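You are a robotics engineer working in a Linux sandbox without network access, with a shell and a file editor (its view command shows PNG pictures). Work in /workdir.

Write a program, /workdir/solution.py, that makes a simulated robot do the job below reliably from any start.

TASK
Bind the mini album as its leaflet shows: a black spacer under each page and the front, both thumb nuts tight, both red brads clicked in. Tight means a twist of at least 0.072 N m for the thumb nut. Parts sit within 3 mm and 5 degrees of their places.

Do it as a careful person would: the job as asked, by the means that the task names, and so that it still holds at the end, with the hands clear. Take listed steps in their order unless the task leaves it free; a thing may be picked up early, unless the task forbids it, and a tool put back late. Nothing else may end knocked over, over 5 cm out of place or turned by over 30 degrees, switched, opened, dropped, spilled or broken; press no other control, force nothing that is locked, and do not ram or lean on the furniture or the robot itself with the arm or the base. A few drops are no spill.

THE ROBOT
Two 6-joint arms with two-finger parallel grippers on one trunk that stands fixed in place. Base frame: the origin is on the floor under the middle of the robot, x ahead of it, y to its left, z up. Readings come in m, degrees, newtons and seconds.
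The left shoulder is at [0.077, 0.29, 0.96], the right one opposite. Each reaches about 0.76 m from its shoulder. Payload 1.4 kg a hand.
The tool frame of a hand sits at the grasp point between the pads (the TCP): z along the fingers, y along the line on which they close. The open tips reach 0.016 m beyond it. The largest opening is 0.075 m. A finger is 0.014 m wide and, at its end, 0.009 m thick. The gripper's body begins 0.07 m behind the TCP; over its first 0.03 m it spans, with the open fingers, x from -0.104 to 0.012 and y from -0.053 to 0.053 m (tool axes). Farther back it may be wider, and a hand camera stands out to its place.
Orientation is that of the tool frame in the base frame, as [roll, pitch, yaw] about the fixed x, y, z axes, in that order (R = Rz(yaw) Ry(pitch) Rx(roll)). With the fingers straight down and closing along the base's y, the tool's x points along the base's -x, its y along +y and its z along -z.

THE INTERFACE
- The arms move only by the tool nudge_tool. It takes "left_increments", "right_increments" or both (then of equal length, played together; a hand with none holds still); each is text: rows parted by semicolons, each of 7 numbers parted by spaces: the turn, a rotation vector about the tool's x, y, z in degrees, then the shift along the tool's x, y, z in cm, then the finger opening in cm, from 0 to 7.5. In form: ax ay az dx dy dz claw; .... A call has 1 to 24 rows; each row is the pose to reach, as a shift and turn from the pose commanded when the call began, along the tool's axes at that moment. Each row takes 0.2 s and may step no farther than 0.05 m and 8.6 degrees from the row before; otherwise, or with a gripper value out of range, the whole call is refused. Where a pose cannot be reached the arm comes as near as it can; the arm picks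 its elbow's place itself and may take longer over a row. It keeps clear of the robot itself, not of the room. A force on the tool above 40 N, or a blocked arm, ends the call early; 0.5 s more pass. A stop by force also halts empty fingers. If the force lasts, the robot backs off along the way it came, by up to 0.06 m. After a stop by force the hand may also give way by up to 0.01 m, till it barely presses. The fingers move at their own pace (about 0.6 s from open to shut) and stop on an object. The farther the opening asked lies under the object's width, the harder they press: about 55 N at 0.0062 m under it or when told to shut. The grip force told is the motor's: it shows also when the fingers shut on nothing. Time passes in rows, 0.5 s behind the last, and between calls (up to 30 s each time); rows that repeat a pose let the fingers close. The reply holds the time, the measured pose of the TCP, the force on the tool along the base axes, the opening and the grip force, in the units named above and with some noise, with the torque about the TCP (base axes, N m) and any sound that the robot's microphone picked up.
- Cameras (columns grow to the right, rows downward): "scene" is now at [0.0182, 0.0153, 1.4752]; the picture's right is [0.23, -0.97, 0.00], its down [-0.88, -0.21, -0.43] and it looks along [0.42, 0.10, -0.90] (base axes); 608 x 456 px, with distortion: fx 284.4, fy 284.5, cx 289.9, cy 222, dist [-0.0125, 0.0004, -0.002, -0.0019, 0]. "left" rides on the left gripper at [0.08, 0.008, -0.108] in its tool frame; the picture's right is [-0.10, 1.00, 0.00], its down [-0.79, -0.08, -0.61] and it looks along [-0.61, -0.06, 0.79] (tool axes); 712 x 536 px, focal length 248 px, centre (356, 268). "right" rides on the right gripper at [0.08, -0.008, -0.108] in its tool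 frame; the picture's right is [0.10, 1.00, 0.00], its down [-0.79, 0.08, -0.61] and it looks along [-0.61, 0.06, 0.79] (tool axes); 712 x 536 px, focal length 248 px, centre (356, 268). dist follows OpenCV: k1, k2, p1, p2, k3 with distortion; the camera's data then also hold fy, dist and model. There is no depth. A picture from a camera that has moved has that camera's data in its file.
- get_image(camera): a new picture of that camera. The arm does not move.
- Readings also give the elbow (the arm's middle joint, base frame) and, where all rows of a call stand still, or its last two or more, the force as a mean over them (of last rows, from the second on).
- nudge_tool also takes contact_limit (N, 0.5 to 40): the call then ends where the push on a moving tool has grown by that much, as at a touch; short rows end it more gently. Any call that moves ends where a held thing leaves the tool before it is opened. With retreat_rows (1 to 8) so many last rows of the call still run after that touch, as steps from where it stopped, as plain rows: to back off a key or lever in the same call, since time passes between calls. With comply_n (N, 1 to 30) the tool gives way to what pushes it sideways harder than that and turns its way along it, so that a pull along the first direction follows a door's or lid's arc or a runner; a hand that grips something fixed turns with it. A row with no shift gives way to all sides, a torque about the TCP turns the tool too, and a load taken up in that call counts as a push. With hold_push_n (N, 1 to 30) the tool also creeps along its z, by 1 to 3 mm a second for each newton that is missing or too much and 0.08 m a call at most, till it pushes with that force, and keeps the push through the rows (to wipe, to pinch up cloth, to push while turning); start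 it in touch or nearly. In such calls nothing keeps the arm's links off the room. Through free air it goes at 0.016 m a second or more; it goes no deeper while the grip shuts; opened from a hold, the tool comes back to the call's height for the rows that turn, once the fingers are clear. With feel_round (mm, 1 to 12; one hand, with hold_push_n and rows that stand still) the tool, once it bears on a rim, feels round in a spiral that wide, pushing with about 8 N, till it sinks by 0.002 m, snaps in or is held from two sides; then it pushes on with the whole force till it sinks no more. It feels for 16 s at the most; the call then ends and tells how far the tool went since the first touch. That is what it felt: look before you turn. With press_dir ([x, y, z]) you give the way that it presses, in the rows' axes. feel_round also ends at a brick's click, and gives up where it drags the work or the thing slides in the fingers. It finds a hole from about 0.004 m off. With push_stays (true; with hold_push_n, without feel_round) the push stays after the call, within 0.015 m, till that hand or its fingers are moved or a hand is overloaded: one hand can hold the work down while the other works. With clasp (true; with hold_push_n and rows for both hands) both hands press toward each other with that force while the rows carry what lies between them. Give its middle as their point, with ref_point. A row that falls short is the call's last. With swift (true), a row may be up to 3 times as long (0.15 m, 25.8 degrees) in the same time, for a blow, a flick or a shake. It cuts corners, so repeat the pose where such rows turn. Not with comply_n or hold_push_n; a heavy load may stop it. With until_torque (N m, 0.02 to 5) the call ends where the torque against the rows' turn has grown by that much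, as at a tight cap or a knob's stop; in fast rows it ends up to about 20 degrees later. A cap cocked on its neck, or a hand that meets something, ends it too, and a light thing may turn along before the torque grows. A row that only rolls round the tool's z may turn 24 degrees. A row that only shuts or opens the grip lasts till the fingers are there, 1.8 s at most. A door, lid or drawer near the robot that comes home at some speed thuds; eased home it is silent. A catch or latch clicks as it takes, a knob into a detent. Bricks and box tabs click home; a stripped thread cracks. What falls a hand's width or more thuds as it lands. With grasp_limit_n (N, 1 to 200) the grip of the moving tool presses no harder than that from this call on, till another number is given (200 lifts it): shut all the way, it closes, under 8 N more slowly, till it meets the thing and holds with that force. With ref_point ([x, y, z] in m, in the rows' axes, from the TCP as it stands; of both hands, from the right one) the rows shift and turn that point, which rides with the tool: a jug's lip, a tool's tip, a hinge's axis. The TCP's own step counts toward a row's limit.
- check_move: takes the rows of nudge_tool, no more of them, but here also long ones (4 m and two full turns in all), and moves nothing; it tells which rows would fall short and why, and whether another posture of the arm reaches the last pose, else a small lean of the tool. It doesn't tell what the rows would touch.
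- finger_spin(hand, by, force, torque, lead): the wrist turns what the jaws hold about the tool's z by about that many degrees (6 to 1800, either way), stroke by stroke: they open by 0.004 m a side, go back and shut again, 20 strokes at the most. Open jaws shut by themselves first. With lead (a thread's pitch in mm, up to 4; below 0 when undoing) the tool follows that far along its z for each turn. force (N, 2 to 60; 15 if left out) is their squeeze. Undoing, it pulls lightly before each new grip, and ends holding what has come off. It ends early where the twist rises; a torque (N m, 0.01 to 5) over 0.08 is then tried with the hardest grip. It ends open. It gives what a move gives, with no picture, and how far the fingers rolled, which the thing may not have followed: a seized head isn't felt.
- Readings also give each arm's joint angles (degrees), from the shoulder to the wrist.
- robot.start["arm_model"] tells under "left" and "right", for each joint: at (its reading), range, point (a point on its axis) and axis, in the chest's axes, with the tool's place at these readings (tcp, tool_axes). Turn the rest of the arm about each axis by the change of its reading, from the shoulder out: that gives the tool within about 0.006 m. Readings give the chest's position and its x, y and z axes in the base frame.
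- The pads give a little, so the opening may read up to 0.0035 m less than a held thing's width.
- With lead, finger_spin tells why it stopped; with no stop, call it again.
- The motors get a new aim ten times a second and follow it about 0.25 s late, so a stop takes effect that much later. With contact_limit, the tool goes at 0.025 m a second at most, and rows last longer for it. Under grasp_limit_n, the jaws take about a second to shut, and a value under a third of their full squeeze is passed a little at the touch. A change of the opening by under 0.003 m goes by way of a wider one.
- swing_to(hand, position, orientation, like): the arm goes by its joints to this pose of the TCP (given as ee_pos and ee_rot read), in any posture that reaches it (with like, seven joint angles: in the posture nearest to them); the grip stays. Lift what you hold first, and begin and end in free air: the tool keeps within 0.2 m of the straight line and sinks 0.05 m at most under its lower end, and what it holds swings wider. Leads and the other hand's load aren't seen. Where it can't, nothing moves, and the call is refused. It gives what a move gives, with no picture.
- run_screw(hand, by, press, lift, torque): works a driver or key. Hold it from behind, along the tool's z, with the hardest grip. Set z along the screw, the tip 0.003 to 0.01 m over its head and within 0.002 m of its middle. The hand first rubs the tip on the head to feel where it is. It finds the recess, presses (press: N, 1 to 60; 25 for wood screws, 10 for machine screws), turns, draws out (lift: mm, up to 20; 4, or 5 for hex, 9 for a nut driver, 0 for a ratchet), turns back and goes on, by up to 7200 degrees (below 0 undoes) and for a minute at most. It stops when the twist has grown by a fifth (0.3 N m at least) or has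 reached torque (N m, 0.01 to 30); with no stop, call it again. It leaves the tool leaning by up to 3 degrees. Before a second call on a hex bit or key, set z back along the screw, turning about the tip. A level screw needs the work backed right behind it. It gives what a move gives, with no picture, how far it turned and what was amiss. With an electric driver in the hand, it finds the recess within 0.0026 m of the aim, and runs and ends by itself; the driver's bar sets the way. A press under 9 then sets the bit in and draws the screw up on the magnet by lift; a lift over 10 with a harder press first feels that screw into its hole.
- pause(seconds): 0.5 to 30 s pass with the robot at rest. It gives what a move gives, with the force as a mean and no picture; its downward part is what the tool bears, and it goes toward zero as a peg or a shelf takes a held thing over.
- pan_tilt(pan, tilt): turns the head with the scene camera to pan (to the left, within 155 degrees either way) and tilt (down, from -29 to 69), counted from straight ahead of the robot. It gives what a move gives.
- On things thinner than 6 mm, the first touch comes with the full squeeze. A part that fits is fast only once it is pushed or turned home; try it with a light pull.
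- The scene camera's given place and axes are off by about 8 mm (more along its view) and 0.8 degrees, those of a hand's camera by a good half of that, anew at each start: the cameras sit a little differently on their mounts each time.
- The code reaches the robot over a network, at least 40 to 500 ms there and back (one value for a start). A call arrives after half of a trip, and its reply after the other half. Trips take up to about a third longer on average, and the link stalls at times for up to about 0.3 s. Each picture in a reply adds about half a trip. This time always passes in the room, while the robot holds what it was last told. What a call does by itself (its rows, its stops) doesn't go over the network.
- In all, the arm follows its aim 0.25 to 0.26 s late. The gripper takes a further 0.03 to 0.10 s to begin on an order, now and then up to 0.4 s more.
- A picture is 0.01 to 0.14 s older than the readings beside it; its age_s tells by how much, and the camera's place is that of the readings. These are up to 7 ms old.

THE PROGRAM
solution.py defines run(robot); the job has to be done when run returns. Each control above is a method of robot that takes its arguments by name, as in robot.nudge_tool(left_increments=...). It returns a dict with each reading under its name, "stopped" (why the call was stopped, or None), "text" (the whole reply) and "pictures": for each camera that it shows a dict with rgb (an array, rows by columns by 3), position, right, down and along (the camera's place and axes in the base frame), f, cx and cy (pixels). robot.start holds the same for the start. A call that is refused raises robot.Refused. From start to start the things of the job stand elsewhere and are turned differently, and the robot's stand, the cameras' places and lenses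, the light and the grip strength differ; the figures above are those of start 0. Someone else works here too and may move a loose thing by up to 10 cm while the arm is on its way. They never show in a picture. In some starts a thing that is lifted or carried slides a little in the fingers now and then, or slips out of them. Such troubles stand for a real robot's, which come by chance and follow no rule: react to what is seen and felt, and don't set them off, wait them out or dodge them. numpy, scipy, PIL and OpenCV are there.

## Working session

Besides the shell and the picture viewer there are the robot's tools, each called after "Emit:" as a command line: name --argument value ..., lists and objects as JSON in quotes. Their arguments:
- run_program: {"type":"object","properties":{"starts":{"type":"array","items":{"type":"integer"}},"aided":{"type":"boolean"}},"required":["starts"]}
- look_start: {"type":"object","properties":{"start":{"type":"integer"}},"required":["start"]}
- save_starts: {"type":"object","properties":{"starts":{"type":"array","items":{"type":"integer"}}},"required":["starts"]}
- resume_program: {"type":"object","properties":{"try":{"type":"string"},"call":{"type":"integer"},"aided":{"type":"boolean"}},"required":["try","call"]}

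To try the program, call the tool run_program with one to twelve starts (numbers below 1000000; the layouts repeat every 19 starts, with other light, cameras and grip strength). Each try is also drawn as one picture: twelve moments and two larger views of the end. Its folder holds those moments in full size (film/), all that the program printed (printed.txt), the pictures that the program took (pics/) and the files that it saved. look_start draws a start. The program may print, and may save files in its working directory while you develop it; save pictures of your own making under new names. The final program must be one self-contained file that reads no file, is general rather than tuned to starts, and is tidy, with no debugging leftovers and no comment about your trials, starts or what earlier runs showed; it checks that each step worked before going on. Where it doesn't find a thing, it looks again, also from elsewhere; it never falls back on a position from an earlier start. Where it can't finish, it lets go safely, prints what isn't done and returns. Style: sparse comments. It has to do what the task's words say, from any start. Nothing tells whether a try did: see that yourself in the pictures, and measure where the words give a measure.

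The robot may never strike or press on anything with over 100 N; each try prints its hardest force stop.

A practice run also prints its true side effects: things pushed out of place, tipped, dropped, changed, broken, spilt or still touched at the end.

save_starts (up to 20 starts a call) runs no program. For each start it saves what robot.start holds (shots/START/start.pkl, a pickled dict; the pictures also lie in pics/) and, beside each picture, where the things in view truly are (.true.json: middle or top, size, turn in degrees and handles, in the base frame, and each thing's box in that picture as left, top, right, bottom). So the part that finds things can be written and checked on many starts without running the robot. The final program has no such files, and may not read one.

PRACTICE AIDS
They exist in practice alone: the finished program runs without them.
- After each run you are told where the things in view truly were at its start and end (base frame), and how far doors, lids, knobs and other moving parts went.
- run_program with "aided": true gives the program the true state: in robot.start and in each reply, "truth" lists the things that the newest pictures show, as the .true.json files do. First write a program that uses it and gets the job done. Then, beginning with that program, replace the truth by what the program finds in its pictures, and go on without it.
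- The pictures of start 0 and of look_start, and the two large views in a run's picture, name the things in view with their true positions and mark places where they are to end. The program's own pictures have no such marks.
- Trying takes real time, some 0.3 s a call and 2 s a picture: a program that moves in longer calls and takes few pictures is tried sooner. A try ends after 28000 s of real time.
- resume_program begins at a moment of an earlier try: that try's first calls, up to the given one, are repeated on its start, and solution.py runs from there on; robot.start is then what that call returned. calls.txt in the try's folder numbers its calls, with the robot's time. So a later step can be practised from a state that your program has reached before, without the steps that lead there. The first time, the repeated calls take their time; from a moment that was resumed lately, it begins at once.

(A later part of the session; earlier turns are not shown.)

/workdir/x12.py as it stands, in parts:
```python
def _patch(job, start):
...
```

View /workdir/runs/037_start291/film.png

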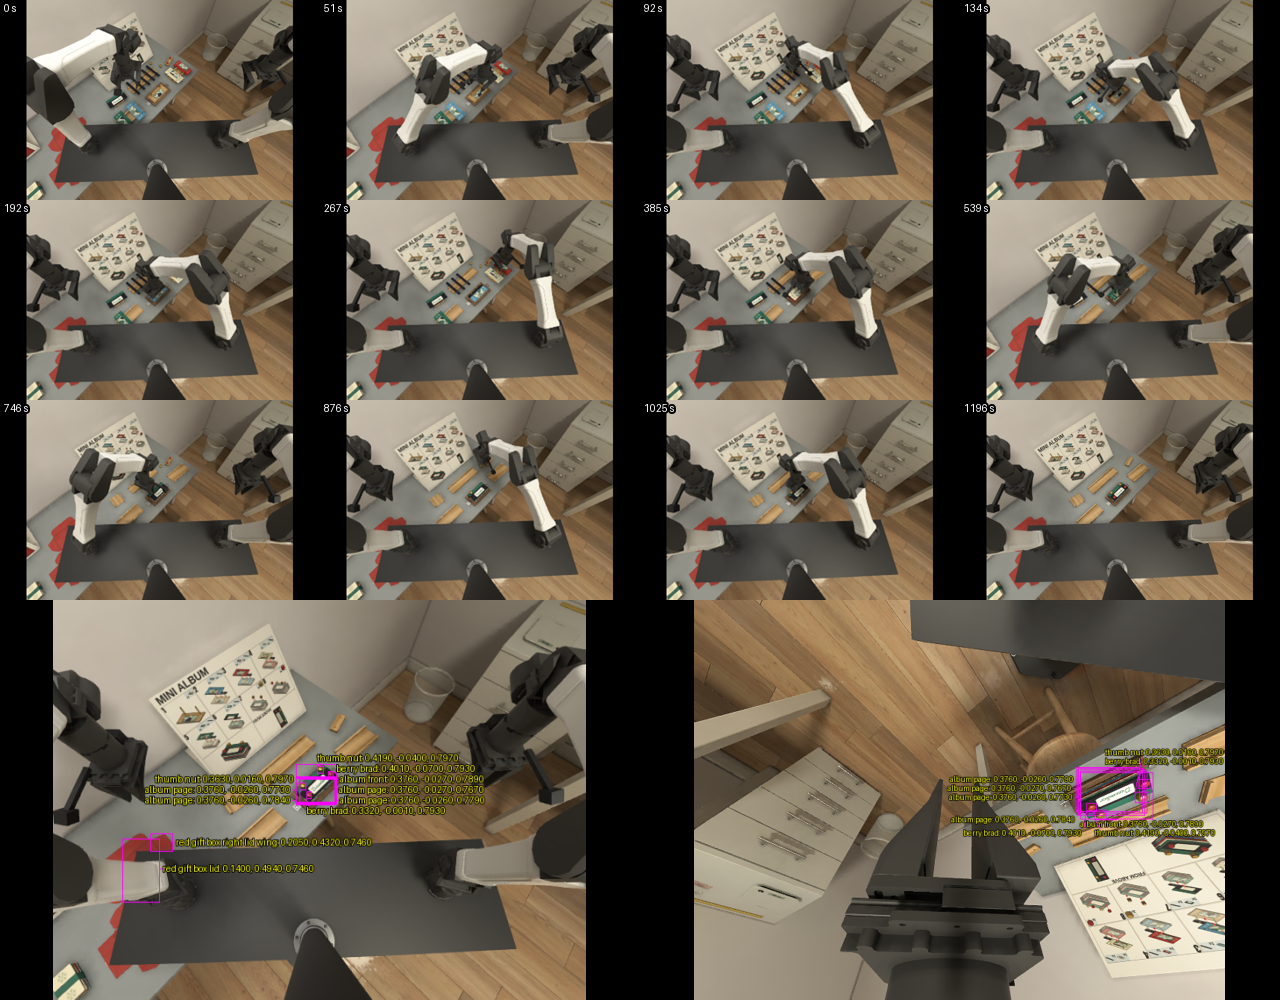

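```bash
cd /workdir; ls runs/037_start291 | head; ls runs/037_start291/pics | tail -5; head -c 1500 runs/037_start291/calls.txt; echo; tail -5 runs/037_start291/calls.txt | cut -c1-300; sed -n 1,140p src/b_vision.py
```

```text
calls.txt
film
film.png
pics
printed.txt
solution.py
636_right.png
638_right.json
638_right.png
640_right.json
640_right.png
1 1.8 s nudge_tool
2 4.6 s nudge_tool
3 4.9 s get_image
4 10.9 s nudge_tool
5 11.2 s get_image
6 28.2 s nudge_tool
7 28.5 s get_image
8 32.3 s nudge_tool
9 32.5 s get_image
10 36.3 s nudge_tool
11 36.6 s get_image
12 40.4 s nudge_tool
13 40.6 s get_image
14 44.5 s nudge_tool
15 44.7 s get_image
16 50.7 s nudge_tool
17 54.3 s nudge_tool
18 57.7 s nudge_tool
19 57.9 s get_image
20 61.8 s nudge_tool
21 62.1 s get_image
22 65.9 s nudge_tool
23 66.2 s get_image
24 69.9 s nudge_tool
25 70.2 s get_image
26 74.0 s nudge_tool
27 74.2 s get_image
28 79.0 s nudge_tool
29 80.3 s nudge_tool
30 81.7 s nudge_tool
31 82.0 s get_image
32 83.9 s nudge_tool
33 85.3 s nudge_tool
34 85.6 s get_image
35 87.2 s nudge_tool
36 88.5 s nudge_tool
37 90.0 s nudge_tool
38 91.4 s nudge_tool
39 92.8 s nudge_tool
40 94.1 s nudge_tool
41 95.5 s nudge_tool
42 97.3 s nudge_tool
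43 98.9 s nudge_tool
44 103.1 s nudge_tool
45 103.3 s get_image
46 105.2 s nudge_tool
47 105.5 s get_image
48 111.5 s nudge_tool
49 111.8 s get_image
50 117.8 s nudge_tool
51 118.0 s get_image
52 124.1 s nudge_tool
53 124.4 s get_image
54 130.4 s nudge_tool
55 130.7 s get_image
56 134.0 s nudge_tool
57 134.2 s get_image
58 135.7 s nudge_tool
59 137.1 s nudge_tool
60 138.9 s nudge_tool
61 139.1 s get_image
62 141.7 s nudge_tool
63 145.6 s nudge_tool
64 147.0 s nudge_tool
65 147.3 s get_image
66 149.1 s nudge_tool
67 149.4 s get_image
68 151.0 s nudge_tool
69 152.4 s nudge_tool
70 154.2 s nudge_tool
71 155.9 s nudge_tool
72 159.9 s nudge_
587 1187.3 s nudge_tool
588 1188.7 s nudge_tool
589 1190.4 s nudge_tool
590 1192.0 s nudge_tool
591 1195.4 s nudge_tool


# ---------------------------------------------------------------- the parts (mm; z = 0 is the top face)

COLOURS = dict(
    table=(1, 1, 1), blue=(.63, 1, 1.25), green=(.28, .6, .51), red=(1.25, .32, .28), cream=(1.65, 1.53, 1.31),
    black=(.26, .245, .275), label=(1.5, 1.5, 1.42), kraft=(1.25, .98, .62), walnut=(.88, .66, .51),
    pine=(1.15, .9, .64), brass=(.95, .72, .27), photo=(1.05, 1.13, 1.05), hole=(.15, .14, .13))

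# A convex solid or flat mark. Its outline is sought where `colour` ends (side 1) or where `around` ends (side -1).
Shape = namedtuple('Shape', 'points colour side around weight')


def shape(points, colour, side=1, around=None, weight=1.0):
    return Shape(np.asarray(points, float) * MM, colour, side, around, weight)


def placed(shapes, T, weight=1.0):
    return [s._replace(points=apply(T, s.points), weight=s.weight * weight) for s in shapes]


def box(x0, x1, y0, y1, z0, z1, bevel=0.0):
    flat = [(x, y) for x in (x0, x1) for y in (y0 + bevel, y1 - bevel)]
    flat += [(x, y) for x in (x0 + bevel, x1 - bevel) for y in (y0, y1)] if bevel else []
    return [(x, y, z) for x, y in flat for z in {z0, z1}]


def lathe(x, y, profile):
    angles = np.arange(24) * np.pi / 12
    return [(x + r * np.cos(a), y + r * np.sin(a), z) for r, z in profile for a in angles]


HALF_LENGTH, HALF_WIDTH, HOLE_X, HOLE_Y = 62.45, 29.0, 40.0, 20.5
BRAD_X, BRAD_Y = 49.0, -13.0
CARD, STRIP, COVER = 2.0, 4.0, 3.0
PANEL, PANEL_LENGTH, PANEL_WIDTH, PANEL_Y = 3.7, 67.7, 33.85, -7.975
POST, HOLDER_DEPTH = 39.3, 14.3
BLOCK, BLOCK_X, BRAD_HEIGHT, PIN = 10.0, 25.0, 9.8, 5.0
TIP = 16.0


def holes(x, y, radius, around):
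    return [shape(lathe(s * x, y, [(radius, 0)]), 'hole', -1, around, 2.0) for s in (-1, 1)]


def plate(half_length, half_width, thickness, colour):
    """The whole plate and its top face, since the edges of both show."""
    return [shape(box(-half_length, half_length, -half_width, half_width, z, 0), colour) for z in (-thickness, 0)]


def panel(colour):
    x, y = PANEL_LENGTH / 2, PANEL_WIDTH / 2
    return shape(box(-x, x, PANEL_Y - y, PANEL_Y + y, 0, PANEL), 'photo', -1, colour, 0.5)


def page_model(colour):
    return [*plate(HALF_LENGTH, HALF_WIDTH, CARD, colour), *holes(HOLE_X, HOLE_Y, 3, colour), panel(colour)]


def front_model():
    return [*plate(HALF_LENGTH, 28.85, COVER, 'black'),
            shape(box(-HALF_LENGTH, HALF_LENGTH, 11.3, 28.85, 0, 0), 'green'),
            shape(box(-35.2, 35.2, -23.25, 5.05, 0, 0, 2.7), 'label'),
            *holes(HOLE_X, 20.4, 2.95, 'green'), *holes(BRAD_X, BRAD_Y, 2.2, 'black')]


def spacer_model():
    return [*plate(62.2, 7.9, STRIP, 'black'), *holes(HOLE_X, 0, 3, 'black')]


def posts(foot):
    profile = [(2.25, foot), (2.5, POST - 1.6), (1.2, POST)]
    return [shape(lathe(s * HOLE_X, HOLE_Y, profile), 'brass', weight=2.0) for s in (-1, 1)]


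def back_model():
    layers = ((1.8, -3.05), (.55, -3.6), (0, -4.85), (0, 1.3 - HOLDER_DEPTH), (1.3, -HOLDER_DEPTH))
    holder = [p for i, z in layers for p in box(i - 77.5, 77.5 - i, i - 44, 44 - i, z, z, 1.4 - .6 * i)]
    return [shape(holder, 'walnut', 1, 'table'),
            shape(box(-HALF_LENGTH, HALF_LENGTH, -HALF_WIDTH, HALF_WIDTH, 0, 0), 'kraft'), panel('kraft')]


def nut_model():
    return [shape(lathe(0, 0, [(9, 0), (9, 10.8), (5.4, 13.3)]), 'brass')]


def brad_model():
    return [shape(lathe(0, 0, [(7.1, 0), (7.1, 8), (4.6, BRAD_HEIGHT)]), 'red')]


def block_model(brads):
    pegs = [s for x in (-BLOCK_X, BLOCK_X)[:brads] for s in placed(brad_model(), pose((x * MM, 0, 0)))]
    return plate(40, 15, BLOCK, 'pine') + pegs


def gripper_model(width):
    """Fingers and body in the tool frame; only the fingertips are true enough to measure by."""
    tip = box(-5.9, 5.9, 0, 2.65, TIP, TIP) + box(-27.2, 6.2, 0, 7.2, -11, -11)
    root = box(-26, 7, 0, 8, -9, -9) + box(-55, -55, 0, 20, -60, -47) + box(2, 12, 0, 27, -68, -58) + [(2, 31, -50)]
    fingers = [shape((np.array(part) + (0, width / 2 / MM + .2, 0)) * (1, s, 1), 'black', side)
               for part, side in ((tip, 1), (root, 0)) for s in (-1, 1)]
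    return fingers + [shape(box(-104, 14, -53, 53, -100, -70), 'black', 0)]


# ---------------------------------------------------------------- pictures

def tone(rgb):
    """Brightness and two hues, scaled so that a distance of 1 is a usual scatter of one material."""
    g = np.log(np.asarray(rgb, np.float32) + .15)
    hue = g[..., ::2] - g[..., 1:2]
    hue /= np.sqrt(1 + (hue ** 2).sum(-1, keepdims=True) / .36)
    return np.concatenate([g.mean(-1, keepdims=True) / .3, hue / .11], -1)


def fill_hull(mask, pixels, grow=0):
    hull = cv2.convexHull(np.round(np.clip(pixels, -2000, 2000) * 8).astype(np.int32))
    cv2.fillConvexPoly(mask, hull, 1, shift=3)
    if grow:
        cv2.polylines(mask, [hull], True, 1, 2 * grow, shift=3)


def camera_of(picture):
    axes = np.array([picture['right'], picture['down'], picture['along']], float).T
    return pose(picture['position'], Rotation.from_matrix(axes).as_rotvec())


class View:
    """A picture with its camera's pose, in colours relative to the grey of the table."""

    def __init__(self, picture, camera):
        self.picture = picture
        self.raw = np.asarray(picture['rgb'], np.float32)
        self.camera, self.link = camera, None
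        self.f = np.array([picture['f'], picture.get('fy', picture['f'])])
        self.centre = np.array([picture['cx'], picture['cy']], float)
        self.dist = picture.get('dist')
        self.hidden = np.zeros(self.raw.shape[:2], np.uint8)
        self.set_grey(np.full(3, 120, np.float32))

    def set_grey(self, grey):
```

```bash
cd /workdir && cp solution.py final_v12c.py
for d in runs/0*_start*; do if [ -f $d/trace.txt ]; then h=$(grep -c "_patch(job, start):" $d/solution.py); awk -v d=$d -v h=$h '/====/ && /call/ {part=$4} /STOPPED.*held thing left/ {print d, "harness="h, part, $1}' $d/trace.txt; fi; done | grep "harness=0" | awk '{print}' | head -60; ls runs | wc -l
```

```text
runs/009_start0 harness=0 blue 166
253
```

```bash
cd /workdir && sed -n 140,446p src/b_vision.py
```

```text
    def set_grey(self, grey):
        """Also sets the tones to be expected; in a bright picture the pale ones are cut off at white."""
        self.grey, self.rgb = grey, self.raw / grey
        self.tones = dict(zip(COLOURS, tone(np.minimum(list(COLOURS.values()), 255 / grey))))

    def pixels(self, points):
        """Pixels of points given in the camera's frame."""
        q = points[..., :2] / np.maximum(points[..., 2:], 1e-3)
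        if self.dist is not None:
            k1, k2, p1, p2, k3 = self.dist
            x, y = np.moveaxis(np.clip(q, -2.5, 2.5), -1, 0)
            r = x * x + y * y
            q = np.stack([x * k + 2 * p1 * x * y + p2 * (r + 2 * x * x),
                          y * k + 2 * p2 * x * y + p1 * (r + 2 * y * y)], -1)
        return q * self.f + self.centre

    def project(self, points):
        return self.pixels(apply(inv(self.camera), points))

    def sample(self, pixels):
        """Colours at a grid of pixels, and whether they can be seen."""
        u = np.asarray(pixels, np.float32)
        rgb = cv2.remap(self.rgb, u, None, cv2.INTER_CUBIC, borderMode=cv2.BORDER_REPLICATE)
        return np.maximum(rgb, 0), cv2.remap(self.hidden, u, None, cv2.INTER_NEAREST, borderValue=1) == 0

    def hide(self, shapes, T, grow=2):
        for s in shapes:
            fill_hull(self.hidden, self.project(apply(T, s.points)), grow)

    def plan(self, centre, radius, step):
        """The level plane through centre as seen from above: colours, visibility and points."""
        ticks = np.arange(-int(radius / step), int(radius / step) + 1) * step
        x, y = np.meshgrid(ticks, ticks)
        points = np.dstack([x, y, 0 * x]) + centre
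        return (*self.sample(self.project(points)), points)

    def balance(self, centre, radius, usual=None):
        """Takes the commonest grey round a place for the table's; not one far from the usual, if that is known."""
        if usual is not None:
            self.set_grey(usual)
        rgb, seen, _ = self.plan(centre, radius, radius / 50)
        rgb = rgb[seen]
        t = tone(rgb)
        least, most, tinge = (.45, 9, 2.2) if usual is None else (.7, 1.35, .7)
        grey = (abs(t[:, 1:]).max(1) < tinge) & (rgb.mean(1) > least) & (rgb.mean(1) < most)
        if grey.sum() > 100:
            rgb, t = rgb[grey], t[grey] * (1.5, 2.5, 2.5)
            seeds = t[::max(len(t) // 150, 1)]
            near = ((t[None] - seeds[:, None]) ** 2).sum(-1) < 1
            self.set_grey(self.grey * np.median(rgb[near[near.sum(1).argmax()]], axis=0))
        return self


# ---------------------------------------------------------------- finding and measuring

Fit = namedtuple('Fit', 'T info score seen')


def outline(view, shapes, T):
    """Points on the visible outlines (in the model's frame), with their outward normals in the picture."""
    covered = view.hidden.copy()
    found = []
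    for s in reversed(shapes):
        u = view.pixels(apply(T, s.points))
        a = cv2.convexHull(u.astype(np.float32), returnPoints=False).ravel()
        if s.side and len(a) > 2:
            b = np.roll(a, -1)
            length = norm(u[b] - u[a], axis=1) + 1e-9
            ends = np.r_[0, np.cumsum(length)]
            at = np.linspace(0, ends[-1], int(np.clip(ends[-1] / 2.5, 14, 400)), endpoint=False)
            k = np.searchsorted(ends, at, 'right') - 1
            part = ((at - ends[k]) / length[k])[:, None]
            points = s.points[a[k]] * (1 - part) + s.points[b[k]] * part
            along = ((u[b] - u[a]) / length[:, None])[k]
            normals = along[:, ::-1] * (1, -1)
            normals *= np.sign((normals * (u[a[k]] - u.mean(0))).sum(1))[:, None] * s.side
            v = view.pixels(apply(T, points)).astype(np.float32)
            free = cv2.remap(covered, v[None], None, cv2.INTER_NEAREST, borderValue=1)[0] == 0
            found.append((s, points[free], normals[free]))
        fill_hull(covered, u, 1)
    return found


def trace(view, s, pixels, normals, reach):
    """How far along each normal the shape's edge lies, and how sure that is."""
    steps = np.arange(-reach - 2, reach + 2.1, .5)
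    rgb, seen = view.sample(pixels[:, None] + steps[:, None] * normals[:, None])
    rgb = uniform_filter1d(rgb, 3, axis=0, mode='nearest') if len(rgb) > 30 else rgb
    slope = norm(rgb[:, 5:-3] - rgb[:, 3:-5], axis=-1)
    inside, outside = tone(rgb[:, :-8]), tone(rgb[:, 8:])
    own = view.tones[s.colour if s.side > 0 else s.around]
    own = (own + np.median(inside[:, :len(steps) // 2 - 4].reshape(-1, 3), axis=0)) / 2
    like = [1 / (1 + (((t - own) * (.7, 1, 1)) ** 2).sum(-1) / 3) for t in (inside, outside)]
    strength = np.minimum(slope / (rgb[:, 4:-4].mean(-1) + .2), .35) + .1 * slope
    alone = s.side > 0 and s.around is not None
    score = strength * like[0] * np.clip((4 if alone else 2) * (like[0] - like[1]) + (not alone), .05, 1.5)
    score *= np.exp(-(steps[4:-4] / reach) ** 2) * seen[:, :-8] * seen[:, 8:]
    peak = (slope[:, 1:-1] >= slope[:, :-2]) & (slope[:, 1:-1] >= slope[:, 2:])
    score = score[:, 1:-1] * peak
    row, k = np.arange(len(rgb)), score.argmax(1)
    a, b, c = slope[row, k], slope[row, k + 1], slope[row, k + 2]
    offset = steps[k + 5] + .25 * (a - c) / np.minimum(a - 2 * b + c, -1e-6)
    return offset, np.clip((score[row, k] - .03) / .15, 0, 1)


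def fit(view, shapes, start, sigma, reaches=(5, 4, 3, 2, 1.5)):
    """Moves a model from `start` (give or take sigma, along its own axes) onto the edges in the picture."""
    base = inv(view.camera) @ start
    x = np.zeros(6)
    info, score, seen = np.zeros((6, 6)), 0.0, 0
    for reach in reaches:
        T = base @ pose(x[:3], x[3:])
        rows = []
        for s, points, normals in outline(view, shapes, T):
            if len(points) > 2:
                u = view.pixels(apply(T, points))
                offset, sure = trace(view, s, u, normals, reach)
                rows.append(np.c_[points, normals, offset, sure, np.full(len(u), s.weight)])
        if not rows:
            break
        points, normals, offset, sure, weight = np.split(np.vstack(rows), [3, 5, 6, 7], axis=1)
        offset, sure, weight = offset.ravel(), sure.ravel(), weight.ravel()
        u = view.pixels(apply(T, points))
        J = np.stack([((view.pixels(apply(T @ pose(d[:3], d[3:]), points)) - u) * normals).sum(1)
                      for d in np.eye(6) * 1e-5], 1) / 1e-5
        step = np.zeros(6)
        for width in (1.5 * reach, reach, max(.7 * reach, 1.3), max(.5 * reach, 1.3)):
            miss = offset - J @ step
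            w = sure * weight * np.maximum(1 - (miss / width) ** 2, 0) ** 2
            info = J.T @ (J * w[:, None])
            step = np.linalg.solve(info + np.diag(sigma ** -2.0), J.T @ (w * offset) - x / sigma ** 2)
        x = twist(pose(x[:3], x[3:]) @ pose(step[:3], step[3:]))
        score, seen = np.average((sure > .3) & (abs(miss) < 1), weights=weight), len(u)
    return Fit(start @ pose(x[:3], x[3:]), info, score, seen)


def paint(shapes, yaw, step, n):
    """A model's top view, 2n + 1 cells wide: a mask for each of its colours, and one for what borders on them."""
    top = np.full((2 * n + 1, 2 * n + 1), -1)
    for k, s in enumerate(shapes):
        mask = np.zeros(top.shape, np.uint8)
        fill_hull(mask, apply(level((0, 0, 0), yaw), s.points)[:, :2] / step + n)
        top[mask > 0] = k
    names = sorted({s.colour for s in shapes if s.side > 0})
    masks = {name: np.isin(top, [k for k, s in enumerate(shapes) if s.colour == name]) for name in names}
    body = sum(masks.values()).astype(np.uint8)
    return masks, cv2.dilate(body, np.ones((5, 5), np.uint8)) - body


def search(view, shapes, centre, radius, yaws, count=1, step=2 * MM, apart=20 * MM):
    """Level poses near centre at which the model's top view matches the picture, best first."""
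    size = max(norm(s.points[:, :2], axis=1).max() for s in shapes) + 6 * MM
    rgb, seen, points = view.plan(centre, radius + size, step)
    tones = tone(rgb)
    gaps = {name: (tones - view.tones[name]) * (.8, 1, 1) for name in {s.colour for s in shapes if s.side > 0}}
    likeness = {name: np.float32(seen * (1 / (1 + (gap ** 2).sum(-1) / 4) - .4)) for name, gap in gaps.items()}
    best, best_yaw = np.full(seen.shape, -9.0), np.zeros(seen.shape)
    for yaw in yaws:
        masks, rim = paint(shapes, yaw, step, int(size / step))
        whole = sum(np.sqrt(mask.sum()) for mask in masks.values())
        total = 0
        for name, mask in masks.items():
            kernel = mask / np.sqrt(max(mask.sum(), 1)) / whole - .4 * rim / rim.sum() * (name == shapes[0].colour)
            total = total + cv2.filter2D(likeness[name], -1, kernel.astype(np.float32), borderType=cv2.BORDER_CONSTANT)
        best_yaw[total > best] = yaw
        best = np.maximum(best, total)
    best[norm(points - centre, axis=-1) > radius] = -9
    found = []
    for _ in range(count):
        k = np.unravel_index(best.argmax(), best.shape)
        found.append((best[k], level(points[k], best_yaw[k])))
        best[norm(points - points[k], axis=-1) < apart] = -9
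    return found


def agreement(view, shapes, T):
    """The share of its area in which the picture bears out a model's colour, for the worst of its colours."""
    n = int(max(norm(s.points[:, :2], axis=1).max() for s in shapes) / MM) + 1
    shares = [1.0]
    for name, mask in paint(shapes, 0, MM, n)[0].items():
        y, x = np.nonzero(cv2.erode(mask.astype(np.uint8), np.ones((5, 5), np.uint8)))
        height = max(s.points[:, 2].max() for s in shapes if s.colour == name)
        rgb, seen = view.sample(view.project(apply(T, np.c_[(x - n) * MM, (y - n) * MM, 0 * x + .7 * height]))[None])
        shares.append(np.mean(norm((tone(rgb[seen]) - view.tones[name]) * (.5, 1, 1), axis=-1) < 1.8) if seen.any() else 0)
    return min(shares)


def hue(rgb):
    rgb = np.asarray(rgb) + .04
    return np.log(rgb[..., ::2] / rgb[..., 1:2])


def lock_on(view, shapes, T, shifts):
    """The shifted pose at which a small coloured thing covers most of its hue, and the share that it covers."""
    points = apply(T, shapes[0].points)
    mask = np.zeros_like(view.hidden)
    fill_hull(mask, view.project(points))
    inside = np.argwhere(mask)[:, ::-1]
    if len(inside) < 12:
        return T, 0.0
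    inside = inside[np.linspace(0, len(inside) - 1, min(len(inside), 400)).astype(int)]
    moves = view.project(points.mean(0) + shifts) - view.project(points.mean(0))
    rgb, seen = view.sample(inside + moves[:, None])
    own = hue(COLOURS[shapes[0].colour])
    along, across = np.moveaxis(hue(rgb) @ np.c_[own, own[::-1] * (1, -1)] / (own @ own), -1, 0)
    like = np.clip((along - .4) / .3, 0, 1) * np.clip((.75 - abs(across)) / .3, 0, 1)
    k = ((like - .5) * seen).sum(1).argmax()
    return moved(T, shifts[k]), (like * seen)[k].sum() / max(seen[k].sum(), len(inside) / 4)


def sideways(radius):
    ticks = np.linspace(-radius, radius, 19)
    return np.array([(x, y, 0) for x in ticks for y in ticks])


def upward(least, most):
    return np.outer(np.arange(least, most, .25 * MM), (0, 0, 1))


def gauge(view, shapes, T):
    """Measures a small thing's direction, and its distance by its size; also gives the share that has its hue."""
    middle = apply(T, shapes[0].points).mean(0)
    along = middle - view.camera[:3, 3]
    right = np.cross(view.camera[:3, 1], along)
    axes = np.c_[right, np.cross(along, right), along]
    frame = pose(middle)
    frame[:3, :3] = axes / norm(axes, axis=0)
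    guess, share = lock_on(view, shapes, T, sideways(6 * MM) @ frame[:3, :3].T)
    starts = [moved(frame, (guess - T)[:3, 3]) @ pose((0, 0, depth * MM)) for depth in (0, -9, 9)]
    fits = [fit(view, placed(shapes, inv(frame) @ T), start, spread(2, 8, .2, .1), (3, 3, 2, 1.5, 1.5)) for start in starts]
    best = best_of(fits)
    place = np.mean([f.T[:3, 3] for f in fits if f.score > best.score - .06], axis=0)
    return best._replace(T=moved(T, place - middle)), share


def tipped(view, shapes, T, heading):
    """Fits a small thing that may have tipped sideways between fingers that point along a heading."""
    pivot = level(apply(T, shapes[0].points).mean(0), heading)
    model = placed(shapes, inv(pivot) @ T)
    starts = [pivot @ pose(turn=(lean * DEG, 0, 0)) for lean in (0, -15, 15)]
    found = best_of(fit(view, model, start, spread(.4, 1, 8, .1), (3, 3, 2, 1.5)) for start in starts)
    found = fit(view, model, found.T, spread(.4, 1, 8, .1) * (1, 1, 1, 2, .2, 1), (3, 2, 2, 1.5))
    return found._replace(T=found.T @ inv(pivot) @ T)


def table_round(view, shapes, T):
    """Near 1 where bare table shows round a thing, as it does not round a picture of it."""
    way = np.c_[np.cos(ALL_ROUND), np.sin(ALL_ROUND), 0 * ALL_ROUND]
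    ring = way / abs(way).max(1)[:, None] * (np.ptp(shapes[0].points, axis=0) / 2 + 14 * MM)
    rgb, seen = view.sample(view.project(apply(T, ring))[None])
    grey = norm((tone(rgb[seen]) - view.tones['table']) * (.7, 1, 1), axis=-1) < .8
    return np.clip((grey.sum() + 1) / (seen.sum() + 1) / .4, .15, 1)


def spot(view, shapes, centre, radius, count, on_table):
    """Places where a thing may lie, each with its merit."""
    size = np.ptp(shapes[0].points, axis=0)
    lift = shapes[0].points[:, 2].max() / 2
    yaws, step = (np.arange(0, 360, 9) * DEG, 3 * MM) if size[0] > 1.5 * size[1] else ([0], 2 * MM)
    matches = search(view, shapes, centre + (0, 0, lift), radius, yaws, 8 * count, step, 34 * MM)
    matches = [(score * (table_round(view, shapes, T) if on_table else 1), T) for score, T in matches]
    places = []
    for score, T in sorted(matches, key=lambda match: -match[0])[:count]:
        found = fit(view, shapes, moved(T, (0, 0, -lift)), spread(5, 2, .3, 5), (5, 4, 3, 2, 1.5))
        places.append((score * found.score * (.15 + agreement(view, shapes, found.T)), found.T))
    return places


def measure(view, shapes, guess, radius=0.0, turn=12):
    """A fit from the guess, or from the best match within radius and so many degrees of it."""
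    if radius:
        yaws = yaw_of(guess) + np.arange(-turn, turn + 1, 4) * DEG
        guess = search(view, shapes, guess[:3, 3], radius, yaws)[0][1] @ inv(level(guess[:3, 3], yaw_of(guess))) @ guess
        guess = fit(view, shapes, guess, spread(6, 8, 3, 4), (12, 10, 8, 6, 4, 3)).T
    return fit(view, shapes, guess, spread(3, 3, 1.5, 2), (7, 5, 4, 3, 2, 1.5))


def settle(view, shapes, found):
    """Tries a fit again from close by, since it may have caught on an edge next to the right one."""
    for shift in np.vstack([np.diag([3.5, 3.5, 5]), -np.diag([3.5, 3.5, 5])])[[0, 3, 1, 4, 2, 5]] * MM:
        if .4 < found.score < .95:
            other = fit(view, shapes, found.T @ pose(shift), spread(3, 3, 1.5, 2), (4, 3, 2, 1.5))
            found = other if other.score > found.score + .03 and other.seen > .85 * found.seen else found
    return found


def find_aslant(view, shapes, centre, radius):
    """Poses near centre of a flat thing that may lean on something, best first."""
    leans = np.array([(0, 0, 0), (14, 0, 0), (-14, 0, 0), (0, 14, 0), (0, -14, 0)]) * DEG
    places = []
    for _, T in search(view, shapes, centre, radius, ALL_ROUND, 4, 3 * MM, 25 * MM):
        starts = [T @ flip @ pose(turn=lean) for flip in FLIPS for lean in leans]
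        found = best_of(fit(view, shapes, start, spread(8, 12, 10, 6), (14, 11, 8, 6, 4, 3, 2)) for start in starts)
        found = settle(view, shapes, measure(view, shapes, found.T))
        places.append((found.score * agreement(view, shapes, found.T) * (found.seen > 100), found.T))
    return [T for merit, T in sorted(places, key=lambda place: -place[0]) if merit > .55]


def face_up(view, shapes, T):
    """Whether a page's raised picture shows; true of things that have none."""
    marks = [s for s in shapes if s.colour == 'photo']
    return not marks or fit(view, marks, T, spread(.5, .5, .5, .5), (2, 1.5)).score > .2


def best_of(fits):
    return max(fits, key=lambda f: f.score)
```

```bash
cd /workdir && for d in runs/0*_start*; do h=$(grep -c "_patch(job, start):\|^def _patch" $d/solution.py 2>/dev/null); n=$(grep -c "held thing left" $d/printed.txt 2>/dev/null); if [ "$n" != 0 ]; then parts=$(awk '/====/ && /call/ {part=$4} /STOPPED.*held thing left/ {printf "%s ", part}' $d/trace.txt 2>/dev/null); echo $d h=$h n=$n $parts; fi; done
```

```text
runs/009_start0 h=0 n=1 blue
runs/012_start3 h=1 n=1 nut
runs/014_start0 h=1 n=1 nut
runs/014_start15 h=1 n=2 nut nut
runs/014_start7 h=1 n=1 nut
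runs/015_start3 h=1 n=1 nut
runs/015_start7 h=1 n=1 nut
runs/017_start23 h=1 n=1 blue
runs/018_start42 h=1 n=1 blue
runs/020_start45 h=1 n=1 blue
runs/020_start51 h=1 n=1 front
runs/020_start55 h=1 n=1 spacer
runs/021_start59 h=1 n=1 blue
runs/022_start77 h=0 n=1
runs/023_start81 h=1 n=1 green
runs/023_start84 h=1 n=1 green
runs/023_start88 h=1 n=1 red
runs/024_start91 h=1 n=1 red
runs/024_start93 h=1 n=1 red
runs/026_start103 h=1 n=1 blue
runs/027_start109 h=1 n=1 front
runs/028_start128 h=0 n=2
runs/031_start233 h=1 n=1 front
runs/031_start237 h=1 n=1 green
runs/033_start231 h=1 n=1 green
runs/035_start255 h=1 n=1 front
runs/035_start258 h=1 n=2 blue front
runs/036_start267 h=1 n=1 brad
runs/036_start276 h=1 n=1 red
```

```bash
cd /workdir && cat > an130.py <<'E'
import glob, cv2, numpy as np, sys
tiles = []
for d in sorted(glob.glob('runs/%s_start*' % sys.argv[1])):
    ps = sorted(glob.glob(d + '/pics/*_right.png') + glob.glob(d + '/pics/*_left.png'), key=lambda p: int(p.split('/')[-1].split('_')[0]))
    im = cv2.imread(ps[-1])[::-1, ::-1]
    im = np.ascontiguousarray(im[110:430, 150:570])
    cv2.putText(im, d[-3:] + ' ' + ps[-1].split('/')[-1], (5, 16), 0, .5, (0, 255, 255), 1)
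    tiles.append(im)
while len(tiles) % 4: tiles.append(0 * tiles[0])
cv2.imwrite('v/ends.png', np.vstack([np.hstack(tiles[k:k + 4]) for k in range(0, len(tiles), 4)]))
E
python3 an130.py 037; ls runs/037_start280/film | tail -5
```

```text
07_548s.png
08_716s.png
09_840s.png
10_983s.png
11_1126s.png
```

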